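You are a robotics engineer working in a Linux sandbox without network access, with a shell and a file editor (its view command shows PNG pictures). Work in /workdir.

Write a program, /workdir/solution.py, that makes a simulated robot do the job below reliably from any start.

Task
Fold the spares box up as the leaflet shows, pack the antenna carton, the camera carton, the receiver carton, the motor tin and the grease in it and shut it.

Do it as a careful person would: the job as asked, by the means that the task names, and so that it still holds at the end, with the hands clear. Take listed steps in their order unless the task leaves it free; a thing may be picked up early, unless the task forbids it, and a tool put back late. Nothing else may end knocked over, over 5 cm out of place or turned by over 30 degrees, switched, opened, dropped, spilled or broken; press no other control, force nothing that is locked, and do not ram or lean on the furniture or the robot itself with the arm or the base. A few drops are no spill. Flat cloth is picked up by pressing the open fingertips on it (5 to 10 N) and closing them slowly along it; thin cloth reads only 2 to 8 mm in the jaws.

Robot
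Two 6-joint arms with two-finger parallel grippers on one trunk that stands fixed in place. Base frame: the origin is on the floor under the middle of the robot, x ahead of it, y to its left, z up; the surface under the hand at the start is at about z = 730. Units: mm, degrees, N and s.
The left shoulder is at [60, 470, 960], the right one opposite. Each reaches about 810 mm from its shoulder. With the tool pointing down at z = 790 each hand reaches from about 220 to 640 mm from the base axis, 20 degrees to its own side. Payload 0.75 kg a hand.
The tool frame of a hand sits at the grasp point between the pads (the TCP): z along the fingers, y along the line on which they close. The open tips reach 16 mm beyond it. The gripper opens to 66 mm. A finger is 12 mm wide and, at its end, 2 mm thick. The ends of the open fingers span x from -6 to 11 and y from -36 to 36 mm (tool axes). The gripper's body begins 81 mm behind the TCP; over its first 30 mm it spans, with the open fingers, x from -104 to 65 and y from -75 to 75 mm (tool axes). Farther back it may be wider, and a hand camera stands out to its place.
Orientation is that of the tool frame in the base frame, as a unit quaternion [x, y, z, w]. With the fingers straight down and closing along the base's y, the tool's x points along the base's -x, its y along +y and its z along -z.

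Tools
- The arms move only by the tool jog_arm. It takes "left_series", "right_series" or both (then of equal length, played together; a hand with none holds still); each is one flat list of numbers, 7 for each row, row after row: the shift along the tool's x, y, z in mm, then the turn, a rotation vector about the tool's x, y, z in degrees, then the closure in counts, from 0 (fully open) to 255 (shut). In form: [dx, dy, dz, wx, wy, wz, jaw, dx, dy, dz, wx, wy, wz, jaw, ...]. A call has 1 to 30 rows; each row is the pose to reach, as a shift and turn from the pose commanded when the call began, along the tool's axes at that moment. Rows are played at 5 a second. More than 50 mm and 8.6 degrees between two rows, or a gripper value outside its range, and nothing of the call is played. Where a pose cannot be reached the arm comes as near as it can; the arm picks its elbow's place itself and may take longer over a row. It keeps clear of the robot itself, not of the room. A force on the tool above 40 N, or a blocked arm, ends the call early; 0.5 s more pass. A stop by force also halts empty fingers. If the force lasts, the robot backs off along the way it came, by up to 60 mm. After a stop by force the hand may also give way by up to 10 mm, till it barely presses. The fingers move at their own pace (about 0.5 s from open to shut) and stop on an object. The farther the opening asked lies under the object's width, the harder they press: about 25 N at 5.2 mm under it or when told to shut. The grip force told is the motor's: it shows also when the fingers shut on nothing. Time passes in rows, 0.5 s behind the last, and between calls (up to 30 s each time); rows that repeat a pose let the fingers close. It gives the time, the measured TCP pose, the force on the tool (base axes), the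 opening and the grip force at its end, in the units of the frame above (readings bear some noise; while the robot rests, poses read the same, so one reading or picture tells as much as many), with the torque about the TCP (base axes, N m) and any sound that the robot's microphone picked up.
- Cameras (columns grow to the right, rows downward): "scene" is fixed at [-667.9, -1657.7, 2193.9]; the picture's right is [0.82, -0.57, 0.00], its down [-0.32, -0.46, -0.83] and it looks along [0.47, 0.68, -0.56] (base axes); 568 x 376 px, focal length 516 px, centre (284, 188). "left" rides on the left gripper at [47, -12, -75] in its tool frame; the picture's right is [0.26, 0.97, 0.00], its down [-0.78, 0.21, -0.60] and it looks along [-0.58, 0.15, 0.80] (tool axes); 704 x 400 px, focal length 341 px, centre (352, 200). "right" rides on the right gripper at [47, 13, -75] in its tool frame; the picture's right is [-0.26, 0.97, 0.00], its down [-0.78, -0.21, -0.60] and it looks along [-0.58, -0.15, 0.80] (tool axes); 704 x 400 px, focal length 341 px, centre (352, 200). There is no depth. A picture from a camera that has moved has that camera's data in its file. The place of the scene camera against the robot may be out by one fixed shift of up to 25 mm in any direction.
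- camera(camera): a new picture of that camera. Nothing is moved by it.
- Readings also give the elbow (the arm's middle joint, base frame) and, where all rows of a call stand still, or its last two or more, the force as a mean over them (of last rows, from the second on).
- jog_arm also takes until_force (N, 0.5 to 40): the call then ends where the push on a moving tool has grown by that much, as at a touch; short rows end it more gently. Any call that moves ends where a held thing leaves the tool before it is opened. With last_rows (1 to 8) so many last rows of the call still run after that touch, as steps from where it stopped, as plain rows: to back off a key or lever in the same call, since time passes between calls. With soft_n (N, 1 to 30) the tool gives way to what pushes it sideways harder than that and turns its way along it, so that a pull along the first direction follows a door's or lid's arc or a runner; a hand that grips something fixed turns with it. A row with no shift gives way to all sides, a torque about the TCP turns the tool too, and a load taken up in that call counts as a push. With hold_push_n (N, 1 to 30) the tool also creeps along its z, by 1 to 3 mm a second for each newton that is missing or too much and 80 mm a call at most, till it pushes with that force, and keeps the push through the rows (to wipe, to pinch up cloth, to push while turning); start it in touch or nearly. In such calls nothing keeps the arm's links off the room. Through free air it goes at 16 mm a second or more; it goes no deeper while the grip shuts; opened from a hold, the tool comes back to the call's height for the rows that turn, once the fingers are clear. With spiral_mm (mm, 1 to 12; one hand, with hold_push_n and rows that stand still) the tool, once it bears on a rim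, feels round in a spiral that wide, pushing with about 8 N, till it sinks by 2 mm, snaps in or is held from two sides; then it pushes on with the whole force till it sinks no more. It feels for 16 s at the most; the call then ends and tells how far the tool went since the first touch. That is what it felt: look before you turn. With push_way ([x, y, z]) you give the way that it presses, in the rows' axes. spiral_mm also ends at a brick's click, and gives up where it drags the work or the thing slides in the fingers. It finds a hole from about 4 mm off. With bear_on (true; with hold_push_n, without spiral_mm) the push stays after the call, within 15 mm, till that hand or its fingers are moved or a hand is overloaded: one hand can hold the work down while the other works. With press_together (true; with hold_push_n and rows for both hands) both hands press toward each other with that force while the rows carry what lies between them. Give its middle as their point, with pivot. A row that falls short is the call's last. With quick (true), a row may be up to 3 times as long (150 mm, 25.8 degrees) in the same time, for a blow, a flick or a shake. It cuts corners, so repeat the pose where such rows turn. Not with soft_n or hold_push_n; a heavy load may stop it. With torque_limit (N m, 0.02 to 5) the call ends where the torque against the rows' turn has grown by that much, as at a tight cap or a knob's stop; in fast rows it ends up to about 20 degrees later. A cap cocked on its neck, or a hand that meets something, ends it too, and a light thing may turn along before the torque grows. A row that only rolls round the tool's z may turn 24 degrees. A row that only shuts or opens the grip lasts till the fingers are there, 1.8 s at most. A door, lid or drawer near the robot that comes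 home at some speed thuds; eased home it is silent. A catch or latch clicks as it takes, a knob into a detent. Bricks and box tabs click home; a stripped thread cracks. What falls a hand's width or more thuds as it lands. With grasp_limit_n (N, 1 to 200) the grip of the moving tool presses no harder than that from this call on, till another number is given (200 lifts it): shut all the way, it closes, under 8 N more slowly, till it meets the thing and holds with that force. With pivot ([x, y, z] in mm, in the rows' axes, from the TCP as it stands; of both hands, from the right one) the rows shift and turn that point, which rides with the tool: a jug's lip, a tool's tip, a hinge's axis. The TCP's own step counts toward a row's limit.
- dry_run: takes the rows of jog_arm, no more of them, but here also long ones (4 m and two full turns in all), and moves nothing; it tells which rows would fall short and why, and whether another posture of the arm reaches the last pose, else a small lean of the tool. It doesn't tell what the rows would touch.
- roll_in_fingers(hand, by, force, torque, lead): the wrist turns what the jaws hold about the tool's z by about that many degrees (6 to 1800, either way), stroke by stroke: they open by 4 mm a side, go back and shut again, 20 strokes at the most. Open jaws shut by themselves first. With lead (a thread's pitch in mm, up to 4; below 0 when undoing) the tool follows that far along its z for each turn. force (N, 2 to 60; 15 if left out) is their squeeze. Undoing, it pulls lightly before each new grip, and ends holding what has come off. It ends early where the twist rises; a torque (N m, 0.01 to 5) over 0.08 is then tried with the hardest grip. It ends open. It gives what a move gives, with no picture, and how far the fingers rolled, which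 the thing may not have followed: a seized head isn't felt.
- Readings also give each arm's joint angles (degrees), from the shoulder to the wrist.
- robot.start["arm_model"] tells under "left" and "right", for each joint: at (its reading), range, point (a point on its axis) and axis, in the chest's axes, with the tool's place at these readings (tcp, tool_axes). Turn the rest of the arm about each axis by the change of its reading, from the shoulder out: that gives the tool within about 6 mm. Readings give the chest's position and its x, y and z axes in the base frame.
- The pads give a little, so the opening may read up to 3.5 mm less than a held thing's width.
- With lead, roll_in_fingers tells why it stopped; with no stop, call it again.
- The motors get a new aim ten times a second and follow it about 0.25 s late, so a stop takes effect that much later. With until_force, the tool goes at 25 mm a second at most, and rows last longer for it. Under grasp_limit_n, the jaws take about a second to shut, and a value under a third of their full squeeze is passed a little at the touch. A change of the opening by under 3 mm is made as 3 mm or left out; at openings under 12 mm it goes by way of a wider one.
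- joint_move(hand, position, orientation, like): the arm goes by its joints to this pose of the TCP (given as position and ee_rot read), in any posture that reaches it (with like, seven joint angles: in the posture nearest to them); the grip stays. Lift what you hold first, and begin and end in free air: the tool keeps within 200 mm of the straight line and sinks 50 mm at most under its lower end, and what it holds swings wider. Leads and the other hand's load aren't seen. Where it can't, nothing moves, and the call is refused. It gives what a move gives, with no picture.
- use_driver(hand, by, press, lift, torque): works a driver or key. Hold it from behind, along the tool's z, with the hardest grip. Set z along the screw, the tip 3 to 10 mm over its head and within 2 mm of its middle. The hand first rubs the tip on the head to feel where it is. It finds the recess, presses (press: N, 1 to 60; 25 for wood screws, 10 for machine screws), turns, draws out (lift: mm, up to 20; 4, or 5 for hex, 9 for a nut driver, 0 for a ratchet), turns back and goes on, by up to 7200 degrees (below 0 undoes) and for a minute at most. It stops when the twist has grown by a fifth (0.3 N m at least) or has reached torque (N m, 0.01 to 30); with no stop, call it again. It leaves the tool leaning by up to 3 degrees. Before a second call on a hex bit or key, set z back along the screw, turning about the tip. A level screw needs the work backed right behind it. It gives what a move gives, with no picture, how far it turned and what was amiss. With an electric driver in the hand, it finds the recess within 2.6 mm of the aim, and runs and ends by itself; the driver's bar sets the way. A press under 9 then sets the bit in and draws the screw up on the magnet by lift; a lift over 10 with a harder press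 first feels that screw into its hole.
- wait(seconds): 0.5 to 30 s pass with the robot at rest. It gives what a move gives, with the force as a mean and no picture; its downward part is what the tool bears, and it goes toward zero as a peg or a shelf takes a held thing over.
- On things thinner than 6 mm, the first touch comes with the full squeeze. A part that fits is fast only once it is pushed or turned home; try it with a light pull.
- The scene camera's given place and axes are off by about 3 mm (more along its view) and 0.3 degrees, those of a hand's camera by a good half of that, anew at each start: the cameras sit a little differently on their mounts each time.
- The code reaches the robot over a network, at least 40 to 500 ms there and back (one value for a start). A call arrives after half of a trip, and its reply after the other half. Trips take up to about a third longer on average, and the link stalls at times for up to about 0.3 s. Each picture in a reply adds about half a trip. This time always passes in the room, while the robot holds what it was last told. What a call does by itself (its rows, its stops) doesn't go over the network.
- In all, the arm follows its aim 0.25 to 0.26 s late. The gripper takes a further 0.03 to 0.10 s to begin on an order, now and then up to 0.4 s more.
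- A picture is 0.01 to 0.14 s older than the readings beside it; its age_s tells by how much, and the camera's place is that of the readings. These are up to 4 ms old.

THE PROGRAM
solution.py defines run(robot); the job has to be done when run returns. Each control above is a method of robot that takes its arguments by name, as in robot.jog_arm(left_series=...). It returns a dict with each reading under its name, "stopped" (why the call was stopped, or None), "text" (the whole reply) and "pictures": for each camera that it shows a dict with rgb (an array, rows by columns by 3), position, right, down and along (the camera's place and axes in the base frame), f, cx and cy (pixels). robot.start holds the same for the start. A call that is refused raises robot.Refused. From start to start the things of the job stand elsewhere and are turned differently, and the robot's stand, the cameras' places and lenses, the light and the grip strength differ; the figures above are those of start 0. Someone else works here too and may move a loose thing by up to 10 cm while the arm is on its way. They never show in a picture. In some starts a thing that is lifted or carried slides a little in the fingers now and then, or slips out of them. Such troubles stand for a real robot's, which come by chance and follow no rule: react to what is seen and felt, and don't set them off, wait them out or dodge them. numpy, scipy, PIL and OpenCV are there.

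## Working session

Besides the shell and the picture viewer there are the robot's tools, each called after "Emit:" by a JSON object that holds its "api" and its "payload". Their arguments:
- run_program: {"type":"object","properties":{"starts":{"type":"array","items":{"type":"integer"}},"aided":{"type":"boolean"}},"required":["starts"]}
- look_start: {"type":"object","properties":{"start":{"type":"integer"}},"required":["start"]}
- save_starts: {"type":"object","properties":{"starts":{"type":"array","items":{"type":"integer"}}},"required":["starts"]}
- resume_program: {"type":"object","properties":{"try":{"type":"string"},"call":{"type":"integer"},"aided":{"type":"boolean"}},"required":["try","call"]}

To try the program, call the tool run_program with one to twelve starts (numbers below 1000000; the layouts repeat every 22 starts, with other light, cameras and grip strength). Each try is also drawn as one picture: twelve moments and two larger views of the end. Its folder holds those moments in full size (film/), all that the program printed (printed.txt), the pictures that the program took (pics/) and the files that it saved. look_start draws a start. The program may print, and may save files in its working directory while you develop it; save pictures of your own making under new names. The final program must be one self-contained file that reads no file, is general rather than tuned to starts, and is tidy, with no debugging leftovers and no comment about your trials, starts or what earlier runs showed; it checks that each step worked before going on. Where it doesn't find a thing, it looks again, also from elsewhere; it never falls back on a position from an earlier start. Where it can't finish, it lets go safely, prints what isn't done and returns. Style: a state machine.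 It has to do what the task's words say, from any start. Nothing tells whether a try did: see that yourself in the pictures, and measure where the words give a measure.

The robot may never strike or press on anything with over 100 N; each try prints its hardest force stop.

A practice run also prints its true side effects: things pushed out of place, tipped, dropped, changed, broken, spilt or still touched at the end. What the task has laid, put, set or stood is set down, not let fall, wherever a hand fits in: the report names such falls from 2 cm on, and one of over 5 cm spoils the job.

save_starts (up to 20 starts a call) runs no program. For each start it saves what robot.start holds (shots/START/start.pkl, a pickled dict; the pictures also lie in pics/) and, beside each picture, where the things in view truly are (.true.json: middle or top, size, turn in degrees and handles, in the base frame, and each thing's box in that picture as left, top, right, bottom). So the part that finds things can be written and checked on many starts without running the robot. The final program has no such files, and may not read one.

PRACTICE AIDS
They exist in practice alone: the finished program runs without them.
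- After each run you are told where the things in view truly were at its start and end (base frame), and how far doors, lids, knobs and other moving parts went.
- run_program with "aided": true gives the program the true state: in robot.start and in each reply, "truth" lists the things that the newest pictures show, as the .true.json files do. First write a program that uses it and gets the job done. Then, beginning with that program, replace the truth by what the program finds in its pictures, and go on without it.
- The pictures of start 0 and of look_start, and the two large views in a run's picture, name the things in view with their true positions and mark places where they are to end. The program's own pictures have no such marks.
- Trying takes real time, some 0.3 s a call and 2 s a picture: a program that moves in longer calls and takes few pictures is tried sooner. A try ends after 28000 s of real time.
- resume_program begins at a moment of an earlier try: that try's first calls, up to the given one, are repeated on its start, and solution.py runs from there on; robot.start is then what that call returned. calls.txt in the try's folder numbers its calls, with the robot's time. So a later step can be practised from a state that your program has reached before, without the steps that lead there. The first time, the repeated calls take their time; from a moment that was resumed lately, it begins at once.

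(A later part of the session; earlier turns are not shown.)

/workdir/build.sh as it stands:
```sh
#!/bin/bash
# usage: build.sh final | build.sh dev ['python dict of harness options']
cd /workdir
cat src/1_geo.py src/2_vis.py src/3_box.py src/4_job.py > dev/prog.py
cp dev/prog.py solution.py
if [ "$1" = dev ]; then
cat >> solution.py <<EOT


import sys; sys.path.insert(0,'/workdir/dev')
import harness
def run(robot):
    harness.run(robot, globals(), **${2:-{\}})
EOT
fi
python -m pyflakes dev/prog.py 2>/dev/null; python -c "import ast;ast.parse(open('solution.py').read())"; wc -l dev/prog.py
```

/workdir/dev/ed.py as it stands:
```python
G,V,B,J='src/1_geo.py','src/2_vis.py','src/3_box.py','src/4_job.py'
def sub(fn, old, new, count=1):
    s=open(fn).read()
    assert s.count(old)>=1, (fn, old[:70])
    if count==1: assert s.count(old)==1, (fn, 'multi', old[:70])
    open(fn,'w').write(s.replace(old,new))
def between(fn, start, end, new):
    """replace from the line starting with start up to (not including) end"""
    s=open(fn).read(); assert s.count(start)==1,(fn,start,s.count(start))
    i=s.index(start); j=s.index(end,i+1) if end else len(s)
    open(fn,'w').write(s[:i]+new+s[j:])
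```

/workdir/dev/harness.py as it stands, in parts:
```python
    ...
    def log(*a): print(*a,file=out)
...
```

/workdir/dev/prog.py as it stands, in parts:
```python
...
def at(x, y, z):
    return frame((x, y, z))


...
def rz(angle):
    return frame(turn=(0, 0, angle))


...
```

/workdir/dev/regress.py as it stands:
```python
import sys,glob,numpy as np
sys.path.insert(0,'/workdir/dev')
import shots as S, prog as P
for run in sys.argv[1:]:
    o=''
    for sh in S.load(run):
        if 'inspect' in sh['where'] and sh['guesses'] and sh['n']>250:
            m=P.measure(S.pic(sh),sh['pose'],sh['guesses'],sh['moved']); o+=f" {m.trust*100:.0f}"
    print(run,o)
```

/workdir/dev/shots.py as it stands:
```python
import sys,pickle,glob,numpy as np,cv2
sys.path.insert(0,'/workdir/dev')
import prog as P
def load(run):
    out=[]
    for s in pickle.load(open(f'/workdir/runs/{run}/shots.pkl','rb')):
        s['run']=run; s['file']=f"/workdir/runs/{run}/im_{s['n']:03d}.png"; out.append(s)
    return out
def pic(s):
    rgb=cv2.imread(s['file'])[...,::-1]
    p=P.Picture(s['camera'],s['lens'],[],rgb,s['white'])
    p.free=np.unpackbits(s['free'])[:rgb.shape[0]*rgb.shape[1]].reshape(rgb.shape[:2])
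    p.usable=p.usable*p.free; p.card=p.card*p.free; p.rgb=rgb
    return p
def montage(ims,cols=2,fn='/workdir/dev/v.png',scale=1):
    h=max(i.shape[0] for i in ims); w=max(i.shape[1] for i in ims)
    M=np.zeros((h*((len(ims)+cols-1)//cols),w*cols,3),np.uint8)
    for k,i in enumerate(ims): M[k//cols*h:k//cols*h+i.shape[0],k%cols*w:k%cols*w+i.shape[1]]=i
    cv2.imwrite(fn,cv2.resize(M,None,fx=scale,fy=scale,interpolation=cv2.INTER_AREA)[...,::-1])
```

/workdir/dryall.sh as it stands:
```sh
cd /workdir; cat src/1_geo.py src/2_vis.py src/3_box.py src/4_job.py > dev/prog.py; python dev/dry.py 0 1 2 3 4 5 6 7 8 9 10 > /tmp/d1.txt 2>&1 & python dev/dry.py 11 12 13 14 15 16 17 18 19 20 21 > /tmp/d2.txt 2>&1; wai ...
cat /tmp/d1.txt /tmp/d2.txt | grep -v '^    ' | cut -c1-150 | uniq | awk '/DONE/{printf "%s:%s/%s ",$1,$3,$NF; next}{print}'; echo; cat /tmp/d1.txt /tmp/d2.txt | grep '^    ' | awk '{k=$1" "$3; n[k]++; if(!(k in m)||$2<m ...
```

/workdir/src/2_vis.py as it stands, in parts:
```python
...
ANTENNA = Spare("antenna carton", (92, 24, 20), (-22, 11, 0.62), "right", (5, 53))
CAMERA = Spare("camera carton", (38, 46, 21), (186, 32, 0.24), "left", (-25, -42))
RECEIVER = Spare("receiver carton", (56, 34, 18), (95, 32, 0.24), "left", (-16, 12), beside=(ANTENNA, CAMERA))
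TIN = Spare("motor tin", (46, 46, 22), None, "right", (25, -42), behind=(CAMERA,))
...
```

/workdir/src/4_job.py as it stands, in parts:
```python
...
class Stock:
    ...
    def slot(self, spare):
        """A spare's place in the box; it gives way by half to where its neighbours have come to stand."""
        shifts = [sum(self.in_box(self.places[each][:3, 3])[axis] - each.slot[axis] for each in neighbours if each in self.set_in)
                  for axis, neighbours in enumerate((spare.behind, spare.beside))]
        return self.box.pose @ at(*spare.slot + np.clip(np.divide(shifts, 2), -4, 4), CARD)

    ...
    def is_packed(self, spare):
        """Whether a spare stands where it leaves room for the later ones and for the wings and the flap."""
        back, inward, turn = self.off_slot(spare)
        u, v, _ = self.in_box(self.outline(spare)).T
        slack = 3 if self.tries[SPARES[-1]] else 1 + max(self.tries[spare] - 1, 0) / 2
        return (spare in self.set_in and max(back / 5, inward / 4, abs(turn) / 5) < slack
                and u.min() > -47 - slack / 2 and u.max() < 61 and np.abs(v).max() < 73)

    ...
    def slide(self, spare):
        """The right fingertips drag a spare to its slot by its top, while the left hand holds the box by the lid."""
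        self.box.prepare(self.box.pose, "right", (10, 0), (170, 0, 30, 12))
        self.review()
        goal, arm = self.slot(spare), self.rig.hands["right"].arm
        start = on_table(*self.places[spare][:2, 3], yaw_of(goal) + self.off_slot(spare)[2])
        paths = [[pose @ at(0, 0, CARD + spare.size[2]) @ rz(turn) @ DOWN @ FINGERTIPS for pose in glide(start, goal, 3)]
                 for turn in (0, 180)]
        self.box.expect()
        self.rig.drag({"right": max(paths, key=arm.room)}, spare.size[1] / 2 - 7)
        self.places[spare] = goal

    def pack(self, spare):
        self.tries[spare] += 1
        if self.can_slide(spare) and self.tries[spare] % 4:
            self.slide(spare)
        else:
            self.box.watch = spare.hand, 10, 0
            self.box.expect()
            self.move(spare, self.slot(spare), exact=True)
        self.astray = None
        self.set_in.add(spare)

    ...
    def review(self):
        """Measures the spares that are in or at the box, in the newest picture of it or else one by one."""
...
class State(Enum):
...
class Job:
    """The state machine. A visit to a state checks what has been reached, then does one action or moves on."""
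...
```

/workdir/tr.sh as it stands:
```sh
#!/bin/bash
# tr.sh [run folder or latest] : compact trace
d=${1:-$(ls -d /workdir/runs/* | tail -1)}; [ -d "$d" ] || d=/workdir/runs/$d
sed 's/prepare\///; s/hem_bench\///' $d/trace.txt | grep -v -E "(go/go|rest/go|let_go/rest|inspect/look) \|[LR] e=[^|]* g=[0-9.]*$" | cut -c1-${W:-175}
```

```bash
cd /workdir; cat > dev/p_sl.py <<'E'
pack0 = Job.pack
todo = [(CAMERA, (0, -15, 0)), (TIN, (-3, -17, 0)), (ANTENNA, (0, 15, 0)), (RECEIVER, (-7, 0, 8)), (CAMERA, (-6, -18, 10))]
def pack(job):
    s = pack0(job)
    if s is State.SHUT and todo:
        spare, (u, v, yaw) = todo.pop(0)
        log('PERTURB', spare.name)
        goal = job.stock.slot(spare) @ at(u, v, 0) @ rz(yaw)
        job.stock.slot = lambda sp: goal
        try: job.stock.slide(spare)
        finally: del job.stock.slot
        return State.PACK
    return s
Job.pack = pack
E
./build.sh dev "dict(visits=24,troubles=4, patch='/workdir/dev/p_sl.py')"
```

```text
1836 dev/prog.py
```

Emit:
{"api": "resume_program", "payload": {"try": "067_start19", "call": 500, "aided": true}}

```text
start 19: the program ran to its end; ended at 1890 s after 319 calls; force stops 0; side effects: none; picture: runs/071_start19/film.png
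truly, at the start (base frame, mm): spares box middle [326.0, 54.0, 731.0], turned -91.0 degrees; antenna carton middle [598.0, -90.0, 740.0], turned -66.0 degrees; spares box inside top [328.0, 54.0, 733.0], turned -91.0 degrees; camera carton middle [560.0, 242.0, 740.0], turned 8.0 degrees; receiver carton middle [599.0, 350.0, 739.0], turned -111.0 degrees; motor tin middle [402.0, -124.0, 741.0], turned 3.0 degrees; grease middle [403.0, -221.0, 740.0], turned 28.0 degrees; spares box right side middle [323.0, -55.0, 731.0], turned to 0.0 degrees (shut 90.0, open 0.0); spares box right back ear middle [407.0, -57.0, 731.0], turned to 0.0 degrees (shut 90.0, open 0.0); spares box right front ear middle [237.0, -53.0, 731.0], turned to -0.0 degrees (shut 90.0, open 0.0); spares box left side middle [329.0, 163.0, 731.0], turned to 0.0 degrees (shut 90.0, open 0.0); spares box left front ear middle [242.0, 165.0, 731.0], turned to -0.0 degrees (shut 90.0, open 0.0); spares box left back ear middle [412.0, 161.0, 731.0], turned to 0.0 degrees (shut 90.0, open 0.0); spares box right lid wing middle [490.0, -48.0, 731.0], turned to 0.0 degrees (shut 90.0, open 0.0); spares box front wall middle [242.0, 56.0, 731.0], turned to -0.0 degrees (shut 90.0, open 0.0); spares box back wall middle [410.0, 52.0, 731.0], turned to -0.0 degrees (shut 90.0, open 0.0)
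truly, at the end (base frame, mm): spares box middle [329.0, -39.0, 731.0], turned -1.0 degrees; spares box inside top [329.0, -37.0, 733.0], turned -1.0 degrees; race tray middle [318.0, -380.0, 742.0], turned -90.0 degrees; spares box wall top middle [328.0, -97.0, 776.0], turned to 93.4 degrees (shut 90.0, open 0.0); spares box front wall middle [328.0, -100.0, 754.0], turned to 89.4 degrees (shut 90.0, open 0.0); spares box inner wall middle [328.0, -93.0, 754.0], turned to 85.7 degrees (shut 90.0, open 0.0); spares box left front ear middle [270.0, -96.0, 754.0], turned to 89.6 degrees (shut 90.0, open 0.0); spares box lid flap middle [328.0, -89.0, 753.0], turned to 84.2 degrees (shut 90.0, open 0.0); spares box lid middle [329.0, -32.0, 774.0], turned to 95.4 degrees (shut 90.0, open 0.0); spares box left side middle [242.0, -38.0, 754.0], turned to 89.8 degrees (shut 90.0, open 0.0); spares box left lid wing middle [250.0, -33.0, 757.0], turned to 99.7 degrees (shut 90.0, open 0.0); spares box right side middle [416.0, -40.0, 754.0], turned to 89.8 degrees (shut 90.0, open 0.0); spares box right lid wing middle [408.0, -34.0, 757.0], turned to 99.9 degrees (shut 90.0, open 0.0); spares box back wall middle [330.0, 24.0, 754.0], turned to 87.4 degrees (shut 90.0, open 0.0); spares box left back ear middle [268.0, 21.0, 754.0], turned to 89.4 degrees (shut 90.0, open 0.0)
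truly, parts that move: spares box right side turns from 90 (shut) to 0 (open) degrees: 0 at the start, 0 to 89.8 on the way, 89.8 at the end; spares box right back ear turns from 90 (shut) to 0 (open) degrees: 0 at the start, 0 to 96.1 on the way, 91.1 at the end; spares box right front ear turns from 90 (shut) to 0 (open) degrees: -0 at the start, -0 to -0 on the way, -0 at the end; spares box left side turns from 90 (shut) to 0 (open) degrees: 0 at the start, 0 to 90.2 on the way, 89.8 at the end; spares box left front ear turns from 90 (shut) to 0 (open) degrees: -0 at the start, -0 to 90.4 on the way, 89.6 at the end; spares box left back ear turns from 90 (shut) to 0 (open) degrees: 0 at the start, 0 to 95.8 on the way, 89.4 at the end; spares box right lid wing turns from 90 (shut) to 0 (open) degrees: 0 at the start, 0 to 100.4 on the way, 99.9 at the end; spares box front wall turns from 90 (shut) to 0 (open) degrees: -0 at the start, -0 to 90.6 on the way, 89.4 at the end
#818 The box is folded, packed and shut.
DONE t=1890 PAC15 SHU3
```

```bash
cd /workdir; W=170 ./tr.sh 071_start19 | grep -E "^==|PERTURB|slide|drag|PRINT|END|STOP|pack/move \|" | cut -c1-190 | head -120
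```

```text
== PACK 0 at call 500
#510 1192s pack/pack/move |L e=[0.1 -0.4 1.2] F=[2 -1 -6] g=32.3 receiver=[600 349 808]@-111/1
#511 1198s pack/pack/move |L e=[-2.3 -1.6 0.8] F=[-7 12 0] g=32.3 receiver=[316 -49 811]@-90
#516 1206s pack/pack/move |L e=[1.8 -0.8 1.0] F=[1 -2 -5] g=39.3 camera=[376 -57 743]@1
== PACK 1 at call 516
#527 1230s pack/pack/move |R e=[-1.8 0.6 -1.6] F=[-2 -1 -5] g=44.5 motor=[446 -317 806]@3/1
#528 1234s pack/pack/move |R e=[-2.5 0.2 -3.0] F=[-8 -11 0] g=44.5 motor=[371 -9 807]@4
#533 1242s pack/pack/move |R e=[0.0 -0.8 1.1] F=[1 1 -5] g=50.5
== PACK 2 at call 533
#543 1263s pack/pack/move |R e=[-1.2 -0.3 -0.6] F=[-1 -0 -5] g=34.9 grease=[528 -339 807]@28/1
#544 1269s pack/pack/move |R e=[-3.8 1.1 -0.9] F=[-5 -10 0] g=34.9 grease=[316 7 808]@28/1
#549 1277s pack/pack/move |R e=[1.8 -0.3 -0.4] F=[-0 -1 -6] g=40.9
== PACK 3 at call 549
PERTURB camera carton
#554 1292s slide/prepare |L e=[1.3 -1.3 1.4] F=[-6 8 17] g=0.0
#558 1303s slide/drag/go |R e=[2.9 -1.8 0.9] F=[2 2 3] g=16.0
#559 1304s slide/drag/go |R e=[0.7 -0.1 -0.6] F=[2 1 2] g=16.0
#560 1305s slide/drag |R e=[0.4 0.5 0.6] F=[2 1 6] g=16.0
#561 1306s slide/drag/press |R e=[0.4 0.5 0.5] F=[-3 -3 9] g=16.0
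#562 1307s slide/drag/press |R e=[0.4 0.5 0.5] F=[-1 -1 13] g=16.0
#563 1309s slide/drag |R e=[-2.7 -1.0 -2.4] F=[-2 -4 11] g=16.0 camera=[385 -59 743]@1
#564 1311s slide/drag |R e=[-0.8 -0.0 -1.3] F=[1 -1 -4] g=16.0
== PACK 4 at call 564
#574 1337s pack/slide/prepare |L e=[1.6 -2.4 1.6] F=[-2 0 8] g=0.0 receiver=[321 -49 742]@-90
#579 1349s slide/drag/go |R e=[2.7 -1.2 1.3] F=[2 2 2] g=15.8
#580 1350s slide/drag/go |R e=[0.9 0.1 -1.4] F=[2 2 2] g=15.8
#581 1351s slide/drag/go |R e=[0.8 -0.1 1.6] F=[-3 -4 -1] g=15.8
#582 1353s pack/slide/drag |R e=[0.9 0.6 0.6] F=[2 3 6] g=15.7
#583 1354s slide/drag/press |R e=[1.0 0.6 0.5] F=[4 4 12] g=15.7
#584 1356s pack/slide/drag |R e=[-3.9 2.8 -2.1] F=[4 7 -3] g=15.8 camera=[370 -57 743]@2
#585 1358s pack/slide/drag |R e=[-2.5 -0.1 -1.5] F=[0 -0 -5] g=15.8
== PACK 5 at call 585
PERTURB motor tin
#602 1401s slide/prepare |L e=[1.6 -0.1 1.5] F=[-2 6 14] g=0.0
#606 1413s slide/drag/go |R e=[2.5 -0.3 0.3] F=[0 1 2] g=16.0
#607 1414s slide/drag/go |R e=[0.4 -1.3 0.0] F=[-2 -4 -1] g=16.0
#608 1415s slide/drag/go |R e=[2.2 2.0 3.3] F=[-7 -11 1] g=16.0
#609 1416s slide/drag |R e=[1.3 1.8 1.0] F=[2 2 3] g=16.0
#610 1417s slide/drag/press |R e=[1.4 1.9 0.8] F=[4 4 10] g=16.0
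#611 1418s slide/drag/press |R e=[1.4 1.8 0.7] F=[-2 -3 12] g=16.0
#612 1419s slide/drag/press |R e=[1.4 1.9 0.6] F=[2 2 18] g=16.0
#613 1421s slide/drag |R e=[-0.6 1.1 -2.1] F=[-4 -6 13] g=16.0 motor=[385 -8 744]@3
#614 1423s slide/drag |R e=[-0.4 1.2 1.4] F=[0 0 -5] g=16.0 receiver=[318 -45 742]@-91
== PACK 6 at call 614
#623 1448s pack/slide/prepare |L e=[2.3 -2.8 1.4] F=[-7 6 17] g=0.0 box=[331 -33 731]@90 camera=[367 -56 743]@1 motor=[386 -10 744]@3 grease=[319 5 743]@27
#627 1459s slide/drag/go |R e=[3.1 1.0 -1.1] F=[1 2 2] g=16.0
#628 1460s slide/drag/go |R e=[2.6 2.8 2.9] F=[9 12 -4] g=16.0
#629 1461s slide/drag/go |R e=[-0.5 0.8 1.7] F=[10 14 -4] g=16.0
#630 1462s pack/slide/drag |R e=[-2.2 -1.9 0.9] F=[-7 -10 5] g=16.0
#631 1463s slide/drag/press |R e=[-1.8 -1.7 0.7] F=[-2 -4 11] g=15.5
#632 1464s slide/drag/press |R e=[-1.7 -1.6 0.6] F=[-7 -10 17] g=15.5
#633 1466s pack/slide/drag |R e=[-3.5 1.6 -2.2] F=[6 10 -1] g=16.1 motor=[371 -4 744]@3
#634 1468s pack/slide/drag |R e=[-1.7 -0.5 -0.2] F=[-0 -1 -4] g=16.0
== PACK 7 at call 634
#642 1492s pack/slide/prepare |L e=[0.5 -2.2 1.5] F=[-4 6 15] g=0.0 motor=[371 -6 744]@3
#646 1504s slide/drag/go |R e=[1.3 -0.0 1.5] F=[1 3 3] g=5.9
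#647 1505s slide/drag/go |R e=[1.3 -0.2 0.2] F=[-0 2 3] g=5.9
#648 1506s slide/drag/go |R e=[-0.4 -1.1 -1.9] F=[5 8 -4] g=5.9
#649 1507s pack/slide/drag |R e=[-0.5 -2.0 0.3] F=[-2 -5 5] g=5.9
#650 1508s slide/drag/press |R e=[-0.4 -1.9 0.1] F=[-1 -4 12] g=5.9
#651 1509s slide/drag/press |R e=[-0.4 -1.9 -0.1] F=[-4 -9 16] g=5.9
#652 1511s pack/slide/drag |R e=[-0.5 -2.2 -2.5] F=[3 6 -2] g=5.9
#653 1513s pack/slide/drag |R e=[-1.5 -1.7 -0.3] F=[-0 -1 -6] g=5.9
== PACK 8 at call 653
PERTURB antenna carton
#663 1539s slide/prepare |L e=[1.7 -1.5 1.8] F=[-3 5 12] g=0.0
#668 1552s slide/drag/go |R e=[2.1 -0.1 0.1] F=[0 2 3] g=4.8
#669 1552s slide/drag/go |R e=[1.7 -0.4 -0.9] F=[4 8 -4] g=4.8
#670 1554s slide/drag/go |R e=[2.0 0.2 1.5] F=[4 8 -4] g=4.8
#671 1555s slide/drag |R e=[-1.4 -0.5 0.5] F=[0 -0 4] g=4.8
#672 1556s slide/drag/press |R e=[-1.4 -0.5 0.2] F=[-2 -6 10] g=4.8
#673 1557s slide/drag/press |R e=[-1.3 -0.5 0.1] F=[-1 -1 15] g=4.8
#674 1559s slide/drag |R e=[-1.4 -1.2 -2.6] F=[3 8 0] g=4.9 antenna=[267 -29 743]@-91
#675 1561s slide/drag |R e=[-1.2 1.1 1.1] F=[-1 -0 -4] g=4.8 antenna=[267 -31 743]@-91
== PACK 9 at call 675
#685 1587s pack/slide/prepare |L e=[0.6 -2.3 1.6] F=[-3 4 11] g=0.0 motor=[371 -8 744]@3
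#690 1600s slide/drag/go |R e=[1.3 -1.3 -2.5] F=[1 1 4] g=5.5
#691 1601s slide/drag/go |R e=[1.8 -0.4 -0.6] F=[4 8 -4] g=5.5
#692 1602s slide/drag/go |R e=[-0.3 -0.1 1.0] F=[-0 -1 -3] g=5.5
#693 1603s pack/slide/drag |R e=[0.3 1.6 0.3] F=[-3 -5 5] g=5.5
#694 1604s slide/drag/press |R e=[0.3 1.6 0.2] F=[-2 -2 7] g=5.5
#695 1605s slide/drag/press |R e=[0.3 1.6 0.0] F=[0 -0 12] g=5.5
#696 1607s pack/slide/drag |R e=[-5.8 1.4 -2.9] F=[-6 -7 8] g=5.2 antenna=[271 -31 743]@-90
#697 1609s pack/slide/drag |R e=[-1.0 1.0 1.0] F=[-1 0 -5] g=5.5
== PACK 10 at call 697
PERTURB receiver carton
#714 1652s slide/prepare |L e=[0.8 -2.1 1.5] F=[-3 4 14] g=0.0 box=[330 -32 731]@90 camera=[368 -55 743]@1 motor=[371 -4 744]@3 grease=[320 6 743]@27
#719 1665s slide/drag/go |R e=[1.6 -0.2 0.4] F=[2 2 3] g=10.4 receiver=[320 -46 742]@-91
#720 1666s slide/drag/go |R e=[1.5 -0.3 -0.1] F=[1 1 2] g=10.4
#721 1667s slide/drag/go |R e=[0.1 -0.4 -0.0] F=[1 1 -1] g=10.4
#722 1668s slide/drag |R e=[-0.4 -1.3 0.6] F=[-1 -2 5] g=10.2
#723 1669s slide/drag/press |R e=[-0.2 -1.1 0.3] F=[-2 -3 12] g=10.2
#724 1671s slide/drag |R e=[-0.7 -1.3 -2.3] F=[2 4 -4] g=10.4 receiver=[314 -50 742]@-89
#725 1673s slide/drag |R e=[0.1 -0.5 -0.4] F=[0 -0 -4] g=10.4
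== PACK 11 at call 725
#740 1707s pack/pack/move |R e=[0.7 -1.1 0.9] F=[-1 0 -5] g=22.5 antenna=[272 -29 811]@-89
#741 1709s pack/pack/move |R e=[-0.6 -1.0 0.2] F=[-5 -9 1] g=22.5 antenna=[277 -27 810]@-90
#746 1717s pack/pack/move |R e=[-0.5 -1.5 -0.7] F=[0 -0 -5] g=28.6 box=[330 -32 731]@90 antenna=[279 -27 743]@-89 camera=[368 -56 743]@1 receiver=[317 -50 742]@-88 motor=
== PACK 12 at call 746
PERTURB camera carton
#753 1734s slide/prepare |L e=[0.8 -1.7 1.4] F=[-5 5 15] g=0.0 box=[331 -34 731]@90 grease=[320 4 743]@27
#758 1746s slide/drag/go |R e=[2.7 -1.5 1.3] F=[0 0 3] g=16.2
#759 1747s slide/drag/go |R e=[0.5 -0.2 -0.8] F=[1 0 3] g=16.2
#760 1749s slide/drag |R e=[0.2 0.3 0.5] F=[1 0 8] g=16.2
#761 1750s slide/drag/press |R e=[0.3 0.3 0.4] F=[-1 -2 13] g=16.2
#762 1752s slide/drag |R e=[-0.3 -1.2 -2.4] F=[-2 -2 7] g=16.2 camera=[387 -67 743]@4
#763 1754s slide/drag |R e=[-0.2 -0.9 -2.0] F=[0 -0 -5] g=16.2
== PACK 13 at call 763
#773 1779s pack/slide/prepare |L e=[1.9 -1.8 1.7] F=[-1 1 8] g=0.0 antenna=[280 -29 743]@-90
#779 1792s slide/drag/go |R e=[1.3 2.7 1.3] F=[1 1 3] g=16.0
#780 1793s slide/drag/go |R e=[0.8 0.7 -0.9] F=[8 10 -5] g=16.0
#781 1794s slide/drag/go |R e=[0.5 -0.2 0.8] F=[8 8 -4] g=16.0
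#782 1795s pack/slide/drag |R e=[-1.2 -2.1 0.7] F=[-2 -2 6] g=15.8
#783 1796s slide/drag/press |R e=[-0.9 -2.0 0.5] F=[-1 -1 15] g=15.8
#784 1798s pack/slide/drag |R e=[-4.0 1.4 -2.0] F=[3 5 -2] g=16.0 camera=[369 -56 743]@1
#785 1800s pack/slide/drag |R e=[-0.5 -2.5 0.9] F=[2 2 -4] g=16.0
== PACK 14 at call 785
== SHUT 0 at call 790
== SHUT 1 at call 803
== SHUT 2 at call 816
```

```bash
cd /workdir; sed -n '/== PACK 7/,/== PACK 8/p;/== PACK 10/,/== PACK 11/p;/== PACK 11/,/== PACK 12/p' runs/071_start19/trace.txt | grep -E "^  #|^==|PERT" | cut -c1-150
```

```text
== PACK 7 at call 634
  #639 fit trust=0.992 0.1s err=[0.2 -1.0 -0.5] LS:86/90 LFE:84/90 RFE:83/90 LBE:98/92 WT:82/94 IW:89/85 FLAP:60/64 LW:96/100
  #639 antenna carton [274 -29 733] err=[-4.3 1.8] 8
  #639 camera carton [370 -58 733] err=[1.8 0.3] -1
  #639 receiver carton [322 -48 733] err=[1.7 0.8] 1
  #639 motor tin [373 -7 733] err=[1.1 -0.4] 0
  #639 grease [322 3 733] err=[1.0 -0.3] 0
  #645 fit trust=0.994 0.1s err=[0.6 0.5 -0.6] LS:86/90 LFE:84/90 RFE:81/90 LBE:98/92 WT:81/94 IW:89/85 FLAP:60/64 LW:96/100
  #645 antenna carton [280 -30 733] err=[1.1 0.0] 0
  #645 camera carton [371 -59 733] err=[0.4 0.3] -1
  #645 receiver carton [323 -49 733] err=[2.1 0.2] 1
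  #645 motor tin [373 -7 733] err=[-0.0 0.3] 0
  #645 grease [322 1 733] err=[-0.0 -1.8] 0
== PACK 8 at call 653
== PACK 10 at call 697
  #709 fit trust=0.993 0.1s err=[-0.6 -0.2 -0.5] LS:86/90 LFE:84/90 RFE:83/90 LBE:98/92 WT:78/94 IW:89/85 FLAP:60/64 LW:96/100
  #709 antenna carton [272 -27 733] err=[0.4 0.7] -1
  #709 camera carton [370 -55 733] err=[1.1 0.6] -1
  #709 receiver carton [322 -45 733] err=[1.7 0.7] 1
  #709 motor tin [372 -4 733] err=[0.5 0.4] 0
  #709 grease [321 6 733] err=[0.8 -0.8] 0
PERTURB receiver carton
  #718 fit trust=0.994 0.1s err=[1.1 0.7 -0.6] LS:85/90 LFE:84/90 RFE:82/90 LBE:98/92 WT:77/94 IW:89/85 FLAP:60/64 LW:96/100
  #718 antenna carton [273 -28 733] err=[0.1 -0.5] -1
  #718 camera carton [371 -57 733] err=[0.1 -0.8] 1
  #718 receiver carton [324 -47 733] err=[1.0 -1.4] 1
  #718 motor tin [373 -4 733] err=[-0.5 0.5] 0
  #718 grease [322 3 733] err=[-0.2 -1.9] 0
== PACK 11 at call 725
== PACK 11 at call 725
  #730 fit trust=0.993 0.1s err=[-1.4 -0.5 -0.6] LS:86/90 LFE:84/90 RFE:83/90 LBE:98/92 WT:77/94 IW:89/85 FLAP:60/64 LW:96/100
  #730 antenna carton [272 -29 733] err=[0.8 0.5] 0
  #730 camera carton [371 -57 733] err=[1.9 0.7] -1
  #730 receiver carton [317 -51 733] err=[1.5 0.1] -1
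  #730 motor tin [373 -5 733] err=[1.0 0.1] 0
  #730 grease [322 4 733] err=[0.8 -1.1] 0
  #733 antenna carton [272 -29 733] err=[1.0 0.5] 0
== PACK 12 at call 746
```

```bash
cd /workdir; python - <<'E'
import sys; sys.path.insert(0,'/workdir/dev')
from ed import *
sub(J,'''        self.review()
        goal, arm =''','''        self.review()
        if self.is_packed(spare):
            return
        goal, arm =''')
sub(J,'self.tries[spare] % 4','self.tries[spare] % 5')
E
./dryall.sh; ./build.sh dev "dict(visits=24,troubles=7)"; python dev/regress.py 065_start1 2>&1 | tail -5
```

```text
0:4/1446 1:5/1463 2:5/1483 3:3/1429 4:5/1496 5:3/1431 6:5/1491 7:4/1444 8:6/1490 9:4/1466 10:4/1446 11:5/1493 12:5/1481 13:6/1482 14:5/1452 15:5/1484 16:4/1439 17:5/1470 18:5/1480 19:4/1453 20:4/1465 21:5/1472 
hh ears/ear 11 x22
hh ears/flatten_back_ear 12 x22
hh hem/lock_hem/insist/insist 9 x22
hh wings/wing/pry/go 16 x1
hh wings/wing/sweep/press 14 x22
margin calibrate/calibrate/look 3 x1
margin clear/park/move 4 x6
margin clear/park/move/lower 4 x3
margin clear/park/move/take 4 x8
margin pack/pack/move/take 6 x2
table shut/shut/go/go 7 x22
1838 dev/prog.py
065_start1  99 99 99 99 99 99 99 99 99 99 99 99 100 99 100 100 100 100 99 100 100 99 100 100 100 99 100 100 99 100 99 100 99 100 99 99 99 99 100 100
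```

Emit:
{"api": "run_program", "payload": {"starts": [111,114,115,116,117,118,119,120,121,122,125,126], "aided": true}}

```text
start 111: the program ran to its end; ended at 1556 s after 615 calls; force stops 0; side effects: none; picture: runs/072_start111/film.png
truly, at the start (base frame, mm): spares box middle [293.0, 71.0, 731.0], turned -59.0 degrees; antenna carton middle [404.0, -129.0, 740.0], turned -110.0 degrees; spares box inside top [295.0, 72.0, 733.0], turned -59.0 degrees; camera carton middle [483.0, 309.0, 740.0], turned 24.0 degrees; receiver carton middle [289.0, 344.0, 739.0], turned -110.0 degrees; motor tin middle [661.0, -160.0, 741.0], turned -15.0 degrees; grease middle [570.0, -146.0, 740.0], turned 113.0 degrees; spares box left lid wing middle [386.0, 241.0, 731.0], turned to 0.0 degrees (shut 90.0, open 0.0); spares box lid flap middle [498.0, 192.0, 731.0], turned to 0.0 degrees (shut 90.0, open 0.0); spares box lid middle [434.0, 154.0, 731.0], turned to -0.0 degrees (shut 90.0, open 0.0); spares box left back ear middle [310.0, 208.0, 731.0], turned to 0.0 degrees (shut 90.0, open 0.0); spares box back wall middle [366.0, 114.0, 731.0], turned to -0.0 degrees (shut 90.0, open 0.0); spares box right lid wing middle [486.0, 71.0, 731.0], turned to 0.0 degrees (shut 90.0, open 0.0); spares box left side middle [238.0, 166.0, 731.0], turned to 0.0 degrees (shut 90.0, open 0.0); spares box right back ear middle [421.0, 20.0, 731.0], turned to 0.0 degrees (shut 90.0, open 0.0); box leaflet middle [715.0, 105.0, 863.0], turned -90.0 degrees
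truly, at the end (base frame, mm): spares box middle [330.0, -39.0, 731.0], turned 0.0 degrees; spares box inside top [330.0, -37.0, 733.0], turned 0.0 degrees; race tray middle [268.0, -380.0, 742.0], turned -90.0 degrees; spares box wall top middle [330.0, -97.0, 776.0], turned to 93.8 degrees (shut 90.0, open 0.0); spares box front wall middle [330.0, -101.0, 754.0], turned to 89.4 degrees (shut 90.0, open 0.0); spares box inner wall middle [330.0, -94.0, 754.0], turned to 85.3 degrees (shut 90.0, open 0.0); spares box lid flap middle [330.0, -89.0, 754.0], turned to 85.0 degrees (shut 90.0, open 0.0); spares box lid middle [330.0, -32.0, 775.0], turned to 94.5 degrees (shut 90.0, open 0.0); spares box back wall middle [330.0, 24.0, 754.0], turned to 87.4 degrees (shut 90.0, open 0.0); spares box left side middle [243.0, -39.0, 754.0], turned to 89.8 degrees (shut 90.0, open 0.0); spares box left lid wing middle [251.0, -34.0, 758.0], turned to 101.0 degrees (shut 90.0, open 0.0); spares box right lid wing middle [409.0, -34.0, 758.0], turned to 100.4 degrees (shut 90.0, open 0.0); spares box right side middle [417.0, -39.0, 754.0], turned to 89.8 degrees (shut 90.0, open 0.0); spares box left back ear middle [269.0, 20.0, 754.0], turned to 89.6 degrees (shut 90.0, open 0.0); box leaflet middle [715.0, 105.0, 863.0], turned -90.0 degrees
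truly, parts that move: spares box left lid wing turns from 90 (shut) to 0 (open) degrees: 0 at the start, 0 to 172 on the way, 101 at the end; spares box lid flap turns from 90 (shut) to 0 (open) degrees: 0 at the start, 0 to 125.8 on the way, 85 at the end; spares box lid turns from 90 (shut) to 0 (open) degrees: -0 at the start, -0.3 to 94.5 on the way, 94.5 at the end; spares box left back ear turns from 90 (shut) to 0 (open) degrees: 0 at the start, -78.9 to 172.1 on the way, 89.6 at the end; spares box back wall turns from 90 (shut) to 0 (open) degrees: -0 at the start, -0.2 to 90.8 on the way, 87.4 at the end; spares box right lid wing turns from 90 (shut) to 0 (open) degrees: 0 at the start, 0 to 172 on the way, 100.4 at the end; spares box left side turns from 90 (shut) to 0 (open) degrees: 0 at the start, 0 to 161.3 on the way, 89.8 at the end; spares box right back ear turns from 90 (shut) to 0 (open) degrees: 0 at the start, -78.9 to 172 on the way, 90.1 at the end
#614 The box is folded, packed and shut.
DONE t=1556 CAL1 CLE4 SID5 EAR7 HEM5 FLA4 WIN4 PAC7 SHU3

start 114: the program ran to its end; ended at 1301 s after 601 calls; force stops 0; side effects: none; picture: runs/072_start114/film.png
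truly, at the start (base frame, mm): spares box middle [306.0, 45.0, 731.0], turned -102.0 degrees; antenna carton middle [436.0, -210.0, 740.0], turned 95.0 degrees; spares box inside top [308.0, 44.0, 733.0], turned -102.0 degrees; camera carton middle [386.0, 413.0, 740.0], turned -13.0 degrees; receiver carton middle [517.0, 202.0, 739.0], turned 29.0 degrees; motor tin middle [348.0, -220.0, 741.0], turned 74.0 degrees; grease middle [535.0, -131.0, 740.0], turned -91.0 degrees; spares box right back ear middle [365.0, -79.0, 731.0], turned to 0.0 degrees (shut 90.0, open 0.0); spares box right lid wing middle [448.0, -86.0, 731.0], turned to 0.0 degrees (shut 90.0, open 0.0); spares box right side middle [283.0, -62.0, 731.0], turned to 0.0 degrees (shut 90.0, open 0.0); spares box back wall middle [388.0, 27.0, 731.0], turned to -0.0 degrees (shut 90.0, open 0.0); spares box left side middle [328.0, 152.0, 731.0], turned to 0.0 degrees (shut 90.0, open 0.0); spares box lid middle [466.0, 11.0, 731.0], turned to -0.0 degrees (shut 90.0, open 0.0); spares box left back ear middle [410.0, 134.0, 731.0], turned to 0.0 degrees (shut 90.0, open 0.0); spares box left front ear middle [243.0, 169.0, 731.0], turned to -0.0 degrees (shut 90.0, open 0.0); spares box lid flap middle [539.0, -4.0, 731.0], turned to 0.0 degrees (shut 90.0, open 0.0)
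truly, at the end (base frame, mm): spares box middle [327.0, -34.0, 731.0], turned 0.0 degrees; spares box inside top [327.0, -32.0, 733.0], turned 0.0 degrees; race tray middle [268.0, -380.0, 742.0], turned -90.0 degrees; spares box wall top middle [328.0, -93.0, 776.0], turned to 93.8 degrees (shut 90.0, open 0.0); spares box front wall middle [328.0, -96.0, 754.0], turned to 89.4 degrees (shut 90.0, open 0.0); spares box inner wall middle [328.0, -89.0, 754.0], turned to 85.3 degrees (shut 90.0, open 0.0); spares box left front ear middle [270.0, -93.0, 754.0], turned to 89.6 degrees (shut 90.0, open 0.0); spares box lid flap middle [328.0, -84.0, 753.0], turned to 84.2 degrees (shut 90.0, open 0.0); spares box lid middle [327.0, -27.0, 774.0], turned to 95.4 degrees (shut 90.0, open 0.0); spares box back wall middle [327.0, 29.0, 754.0], turned to 87.5 degrees (shut 90.0, open 0.0); spares box left side middle [241.0, -35.0, 754.0], turned to 89.8 degrees (shut 90.0, open 0.0); spares box left lid wing middle [248.0, -29.0, 757.0], turned to 99.0 degrees (shut 90.0, open 0.0); spares box right side middle [414.0, -33.0, 754.0], turned to 89.8 degrees (shut 90.0, open 0.0); spares box right lid wing middle [407.0, -28.0, 757.0], turned to 98.6 degrees (shut 90.0, open 0.0); spares box left back ear middle [266.0, 24.0, 754.0], turned to 89.7 degrees (shut 90.0, open 0.0); box leaflet middle [693.0, 136.0, 863.0], turned -90.0 degrees
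truly, parts that move: spares box right back ear turns from 90 (shut) to 0 (open) degrees: 0 at the start, -78.9 to 172 on the way, 90.1 at the end; spares box right lid wing turns from 90 (shut) to 0 (open) degrees: 0 at the start, 0 to 172 on the way, 98.6 at the end; spares box right side turns from 90 (shut) to 0 (open) degrees: 0 at the start, 0 to 161.5 on the way, 89.8 at the end; spares box back wall turns from 90 (shut) to 0 (open) degrees: -0 at the start, -0.1 to 90.9 on the way, 87.5 at the end; spares box left side turns from 90 (shut) to 0 (open) degrees: 0 at the start, 0 to 161.6 on the way, 89.8 at the end; spares box lid turns from 90 (shut) to 0 (open) degrees: -0 at the start, -0.2 to 95.4 on the way, 95.4 at the end; spares box left back ear turns from 90 (shut) to 0 (open) degrees: 0 at the start, -78.9 to 172 on the way, 89.7 at the end; spares box left front ear turns from 90 (shut) to 0 (open) degrees: -0 at the start, -78.9 to 149.8 on the way, 89.6 at the end
#600 The box is folded, packed and shut.
DONE t=1301 CAL1 CLE5 SID5 EAR7 HEM6 FLA2 WIN4 PAC6 SHU3

start 115: the program ran to its end; ended at 1440 s after 597 calls; force stops 0; side effects: none; picture: runs/072_start115/film.png
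truly, at the start (base frame, mm): spares box middle [417.0, 112.0, 731.0], turned -60.0 degrees; antenna carton middle [642.0, -197.0, 740.0], turned 116.0 degrees; spares box inside top [418.0, 113.0, 733.0], turned -60.0 degrees; camera carton middle [402.0, 332.0, 740.0], turned 97.0 degrees; receiver carton middle [536.0, 363.0, 739.0], turned 94.0 degrees; motor tin middle [298.0, -187.0, 741.0], turned -79.0 degrees; grease middle [492.0, -212.0, 740.0], turned 30.0 degrees; spares box inner wall middle [300.0, 43.0, 731.0], turned to 0.0 degrees (shut 90.0, open 0.0); spares box right front ear middle [397.0, -26.0, 731.0], turned to -0.0 degrees (shut 90.0, open 0.0); spares box wall top middle [322.0, 56.0, 731.0], turned to -0.0 degrees (shut 90.0, open 0.0); spares box front wall middle [344.0, 69.0, 731.0], turned to -0.0 degrees (shut 90.0, open 0.0); spares box right side middle [472.0, 17.0, 731.0], turned to 0.0 degrees (shut 90.0, open 0.0); spares box left front ear middle [287.0, 162.0, 731.0], turned to -0.0 degrees (shut 90.0, open 0.0); spares box left side middle [362.0, 206.0, 731.0], turned to 0.0 degrees (shut 90.0, open 0.0); spares box right back ear middle [544.0, 60.0, 731.0], turned to 0.0 degrees (shut 90.0, open 0.0); spares box left back ear middle [434.0, 248.0, 731.0], turned to 0.0 degrees (shut 90.0, open 0.0)
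truly, at the end (base frame, mm): spares box middle [331.0, -35.0, 731.0], turned -1.0 degrees; spares box inside top [331.0, -33.0, 733.0], turned -1.0 degrees; race tray middle [368.0, -380.0, 742.0], turned -90.0 degrees; spares box wall top middle [330.0, -94.0, 776.0], turned to 93.6 degrees (shut 90.0, open 0.0); spares box front wall middle [330.0, -97.0, 754.0], turned to 89.4 degrees (shut 90.0, open 0.0); spares box inner wall middle [330.0, -90.0, 754.0], turned to 85.5 degrees (shut 90.0, open 0.0); spares box lid flap middle [330.0, -85.0, 756.0], turned to 85.7 degrees (shut 90.0, open 0.0); spares box left front ear middle [272.0, -92.0, 754.0], turned to 89.6 degrees (shut 90.0, open 0.0); spares box lid middle [331.0, -28.0, 775.0], turned to 93.9 degrees (shut 90.0, open 0.0); spares box back wall middle [332.0, 28.0, 754.0], turned to 87.4 degrees (shut 90.0, open 0.0); spares box right lid wing middle [410.0, -32.0, 759.0], turned to 100.1 degrees (shut 90.0, open 0.0); spares box right side middle [418.0, -37.0, 754.0], turned to 89.8 degrees (shut 90.0, open 0.0); spares box left lid wing middle [252.0, -29.0, 759.0], turned to 99.9 degrees (shut 90.0, open 0.0); spares box left side middle [245.0, -33.0, 754.0], turned to 89.9 degrees (shut 90.0, open 0.0); spares box left back ear middle [271.0, 24.0, 754.0], turned to 90.0 degrees (shut 90.0, open 0.0)
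truly, parts that move: spares box inner wall turns from 90 (shut) to 0 (open) degrees: 0 at the start, -1.7 to 110.6 on the way, 85.5 at the end; spares box right front ear turns from 90 (shut) to 0 (open) degrees: -0 at the start, -78.9 to 150.2 on the way, 89.6 at the end; spares box wall top turns from 90 (shut) to 0 (open) degrees: -0 at the start, -0.4 to 97.4 on the way, 93.6 at the end; spares box front wall turns from 90 (shut) to 0 (open) degrees: -0 at the start, -0.1 to 90.6 on the way, 89.4 at the end; spares box right side turns from 90 (shut) to 0 (open) degrees: 0 at the start, 0 to 161.6 on the way, 89.8 at the end; spares box left front ear turns from 90 (shut) to 0 (open) degrees: -0 at the start, -78.9 to 150.4 on the way, 89.6 at the end; spares box left side turns from 90 (shut) to 0 (open) degrees: 0 at the start, -0.1 to 161.4 on the way, 89.9 at the end; spares box right back ear turns from 90 (shut) to 0 (open) degrees: 0 at the start, -78.9 to 172.1 on the way, 90.8 at the end
#596 The box is folded, packed and shut.
DONE t=1440 CAL1 CLE3 SID3 EAR7 HEM6 FLA4 WIN3 PAC9 SHU3

start 116: the program ran to its end; ended at 1267 s after 637 calls; force stops 0; side effects: none; picture: runs/072_start116/film.png
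truly, at the start (base frame, mm): spares box middle [322.0, 60.0, 731.0], turned -90.0 degrees; antenna carton middle [547.0, -234.0, 740.0], turned 53.0 degrees; spares box inside top [324.0, 60.0, 733.0], turned -90.0 degrees; camera carton middle [442.0, 286.0, 740.0], turned 54.0 degrees; receiver carton middle [334.0, 242.0, 739.0], turned 167.0 degrees; motor tin middle [316.0, -153.0, 741.0], turned -92.0 degrees; grease middle [427.0, -118.0, 740.0], turned 28.0 degrees; spares box left back ear middle [406.0, 168.0, 731.0], turned to 0.0 degrees (shut 90.0, open 0.0); spares box left side middle [323.0, 169.0, 731.0], turned to 0.0 degrees (shut 90.0, open 0.0); spares box left lid wing middle [489.0, 157.0, 731.0], turned to 0.0 degrees (shut 90.0, open 0.0); spares box right side middle [321.0, -49.0, 731.0], turned to 0.0 degrees (shut 90.0, open 0.0); spares box back wall middle [406.0, 59.0, 731.0], turned to -0.0 degrees (shut 90.0, open 0.0); spares box right back ear middle [405.0, -50.0, 731.0], turned to 0.0 degrees (shut 90.0, open 0.0); spares box left front ear middle [236.0, 169.0, 731.0], turned to -0.0 degrees (shut 90.0, open 0.0); spares box right front ear middle [235.0, -49.0, 731.0], turned to -0.0 degrees (shut 90.0, open 0.0); spares box lid middle [485.0, 59.0, 731.0], turned to -0.0 degrees (shut 90.0, open 0.0)
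truly, at the end (base frame, mm): spares box middle [326.0, -39.0, 731.0], turned 0.0 degrees; spares box inside top [326.0, -37.0, 733.0], turned 0.0 degrees; race tray middle [268.0, -380.0, 742.0], turned -90.0 degrees; spares box wall top middle [326.0, -97.0, 776.0], turned to 94.1 degrees (shut 90.0, open 0.0); spares box front wall middle [326.0, -101.0, 754.0], turned to 89.4 degrees (shut 90.0, open 0.0); spares box inner wall middle [326.0, -94.0, 754.0], turned to 85.0 degrees (shut 90.0, open 0.0); spares box left front ear middle [268.0, -97.0, 754.0], turned to 89.6 degrees (shut 90.0, open 0.0); spares box lid flap middle [326.0, -89.0, 753.0], turned to 84.2 degrees (shut 90.0, open 0.0); spares box lid middle [326.0, -32.0, 774.0], turned to 95.3 degrees (shut 90.0, open 0.0); spares box back wall middle [326.0, 24.0, 754.0], turned to 87.4 degrees (shut 90.0, open 0.0); spares box right side middle [413.0, -39.0, 754.0], turned to 89.8 degrees (shut 90.0, open 0.0); spares box right lid wing middle [406.0, -34.0, 757.0], turned to 98.3 degrees (shut 90.0, open 0.0); spares box left side middle [240.0, -39.0, 754.0], turned to 89.8 degrees (shut 90.0, open 0.0); spares box left lid wing middle [246.0, -34.0, 757.0], turned to 98.0 degrees (shut 90.0, open 0.0); spares box left back ear middle [265.0, 20.0, 754.0], turned to 89.4 degrees (shut 90.0, open 0.0); box leaflet middle [707.0, 66.0, 863.0], turned -87.0 degrees
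truly, parts that move: spares box left back ear turns from 90 (shut) to 0 (open) degrees: 0 at the start, -78.9 to 172 on the way, 89.4 at the end; spares box left side turns from 90 (shut) to 0 (open) degrees: 0 at the start, 0 to 161.7 on the way, 89.8 at the end; spares box left lid wing turns from 90 (shut) to 0 (open) degrees: 0 at the start, 0 to 172 on the way, 98 at the end; spares box right side turns from 90 (shut) to 0 (open) degrees: 0 at the start, 0 to 160.9 on the way, 89.8 at the end; spares box back wall turns from 90 (shut) to 0 (open) degrees: -0 at the start, -0.2 to 90.8 on the way, 87.4 at the end; spares box right back ear turns from 90 (shut) to 0 (open) degrees: 0 at the start, -78.1 to 172 on the way, 89.8 at the end; spares box left front ear turns from 90 (shut) to 0 (open) degrees: -0 at the start, -78.9 to 149.4 on the way, 89.6 at the end; spares box right front ear turns from 90 (shut) to 0 (open) degrees: -0 at the start, -78.1 to 152.8 on the way, 89.6 at the end
#636 The box is folded, packed and shut.
DONE t=1267 CAL1 CLE6 SID4 EAR7 HEM6 FLA4 WIN4 PAC6 SHU3

start 117: the program ran to its end; ended at 1443 s after 590 calls; force stops 0; side effects: none; picture: runs/072_start117/film.png
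truly, at the start (base frame, mm): spares box middle [313.0, 99.0, 731.0], turned -117.0 degrees; antenna carton middle [521.0, -192.0, 740.0], turned -143.0 degrees; spares box inside top [315.0, 98.0, 733.0], turned -117.0 degrees; camera carton middle [528.0, 261.0, 740.0], turned -156.0 degrees; receiver carton middle [356.0, 348.0, 739.0], turned 70.0 degrees; motor tin middle [312.0, -108.0, 741.0], turned -87.0 degrees; grease middle [410.0, -196.0, 740.0], turned 111.0 degrees; spares box right back ear middle [338.0, -36.0, 731.0], turned to 0.0 degrees (shut 90.0, open 0.0); spares box right lid wing middle [416.0, -64.0, 731.0], turned to 0.0 degrees (shut 90.0, open 0.0); spares box left side middle [362.0, 196.0, 731.0], turned to 0.0 degrees (shut 90.0, open 0.0); spares box left front ear middle [285.0, 235.0, 731.0], turned to -0.0 degrees (shut 90.0, open 0.0); spares box right side middle [264.0, 1.0, 731.0], turned to 0.0 degrees (shut 90.0, open 0.0); spares box left back ear middle [437.0, 158.0, 731.0], turned to 0.0 degrees (shut 90.0, open 0.0); spares box back wall middle [388.0, 61.0, 731.0], turned to -0.0 degrees (shut 90.0, open 0.0); spares box front wall middle [238.0, 137.0, 731.0], turned to -0.0 degrees (shut 90.0, open 0.0); spares box lid middle [459.0, 25.0, 731.0], turned to -0.0 degrees (shut 90.0, open 0.0)
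truly, at the end (base frame, mm): spares box middle [324.0, -34.0, 731.0], turned 0.0 degrees; spares box inside top [324.0, -33.0, 733.0], turned 0.0 degrees; race tray middle [268.0, -330.0, 742.0], turned -90.0 degrees; spares box wall top middle [324.0, -93.0, 776.0], turned to 93.8 degrees (shut 90.0, open 0.0); spares box front wall middle [324.0, -96.0, 754.0], turned to 89.4 degrees (shut 90.0, open 0.0); spares box inner wall middle [324.0, -89.0, 754.0], turned to 85.3 degrees (shut 90.0, open 0.0); spares box lid flap middle [324.0, -85.0, 756.0], turned to 85.9 degrees (shut 90.0, open 0.0); spares box left front ear middle [266.0, -93.0, 754.0], turned to 89.6 degrees (shut 90.0, open 0.0); spares box lid middle [324.0, -27.0, 775.0], turned to 93.7 degrees (shut 90.0, open 0.0); spares box back wall middle [323.0, 28.0, 754.0], turned to 87.3 degrees (shut 90.0, open 0.0); spares box right lid wing middle [402.0, -29.0, 759.0], turned to 100.6 degrees (shut 90.0, open 0.0); spares box right side middle [410.0, -34.0, 754.0], turned to 89.8 degrees (shut 90.0, open 0.0); spares box left lid wing middle [245.0, -30.0, 759.0], turned to 100.5 degrees (shut 90.0, open 0.0); spares box left side middle [237.0, -35.0, 754.0], turned to 89.8 degrees (shut 90.0, open 0.0); spares box left back ear middle [262.0, 24.0, 754.0], turned to 89.6 degrees (shut 90.0, open 0.0); box leaflet middle [702.0, 244.0, 863.0], turned -83.0 degrees
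truly, parts that move: spares box right back ear turns from 90 (shut) to 0 (open) degrees: 0 at the start, -78.9 to 172 on the way, 90.8 at the end; spares box right lid wing turns from 90 (shut) to 0 (open) degrees: 0 at the start, 0 to 172 on the way, 100.6 at the end; spares box left side turns from 90 (shut) to 0 (open) degrees: 0 at the start, 0 to 161.9 on the way, 89.8 at the end; spares box left front ear turns from 90 (shut) to 0 (open) degrees: -0 at the start, -78.9 to 147.9 on the way, 89.6 at the end; spares box right side turns from 90 (shut) to 0 (open) degrees: 0 at the start, 0 to 161.8 on the way, 89.8 at the end; spares box left back ear turns from 90 (shut) to 0 (open) degrees: 0 at the start, -78.9 to 172 on the way, 89.6 at the end; spares box back wall turns from 90 (shut) to 0 (open) degrees: -0 at the start, -0.1 to 90.8 on the way, 87.3 at the end; spares box front wall turns from 90 (shut) to 0 (open) degrees: -0 at the start, -0 to 90.6 on the way, 89.4 at the end
#589 The box is folded, packed and shut.
DONE t=1442 CAL1 CLE4 SID4 EAR7 HEM6 FLA4 WIN4 PAC6 SHU3

start 118: the program ran to its end; ended at 1383 s after 633 calls; force stops 0; side effects: none; picture: runs/072_start118/film.png
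truly, at the start (base frame, mm): spares box middle [304.0, 112.0, 731.0], turned -109.0 degrees; antenna carton middle [350.0, -247.0, 740.0], turned 80.0 degrees; spares box inside top [306.0, 112.0, 733.0], turned -109.0 degrees; camera carton middle [339.0, 300.0, 740.0], turned -122.0 degrees; receiver carton middle [470.0, 269.0, 739.0], turned -137.0 degrees; motor tin middle [405.0, -130.0, 741.0], turned -40.0 degrees; grease middle [418.0, -203.0, 740.0], turned -121.0 degrees; spares box left side middle [340.0, 215.0, 731.0], turned to 0.0 degrees (shut 90.0, open 0.0); spares box left back ear middle [419.0, 187.0, 731.0], turned to 0.0 degrees (shut 90.0, open 0.0); spares box right back ear middle [347.0, -18.0, 731.0], turned to 0.0 degrees (shut 90.0, open 0.0); spares box left front ear middle [259.0, 244.0, 731.0], turned to -0.0 degrees (shut 90.0, open 0.0); spares box right lid wing middle [428.0, -36.0, 731.0], turned to 0.0 degrees (shut 90.0, open 0.0); spares box right side middle [268.0, 9.0, 731.0], turned to 0.0 degrees (shut 90.0, open 0.0); spares box back wall middle [383.0, 84.0, 731.0], turned to -0.0 degrees (shut 90.0, open 0.0); spares box front wall middle [225.0, 140.0, 731.0], turned to -0.0 degrees (shut 90.0, open 0.0); spares box left lid wing middle [493.0, 150.0, 731.0], turned to 0.0 degrees (shut 90.0, open 0.0)
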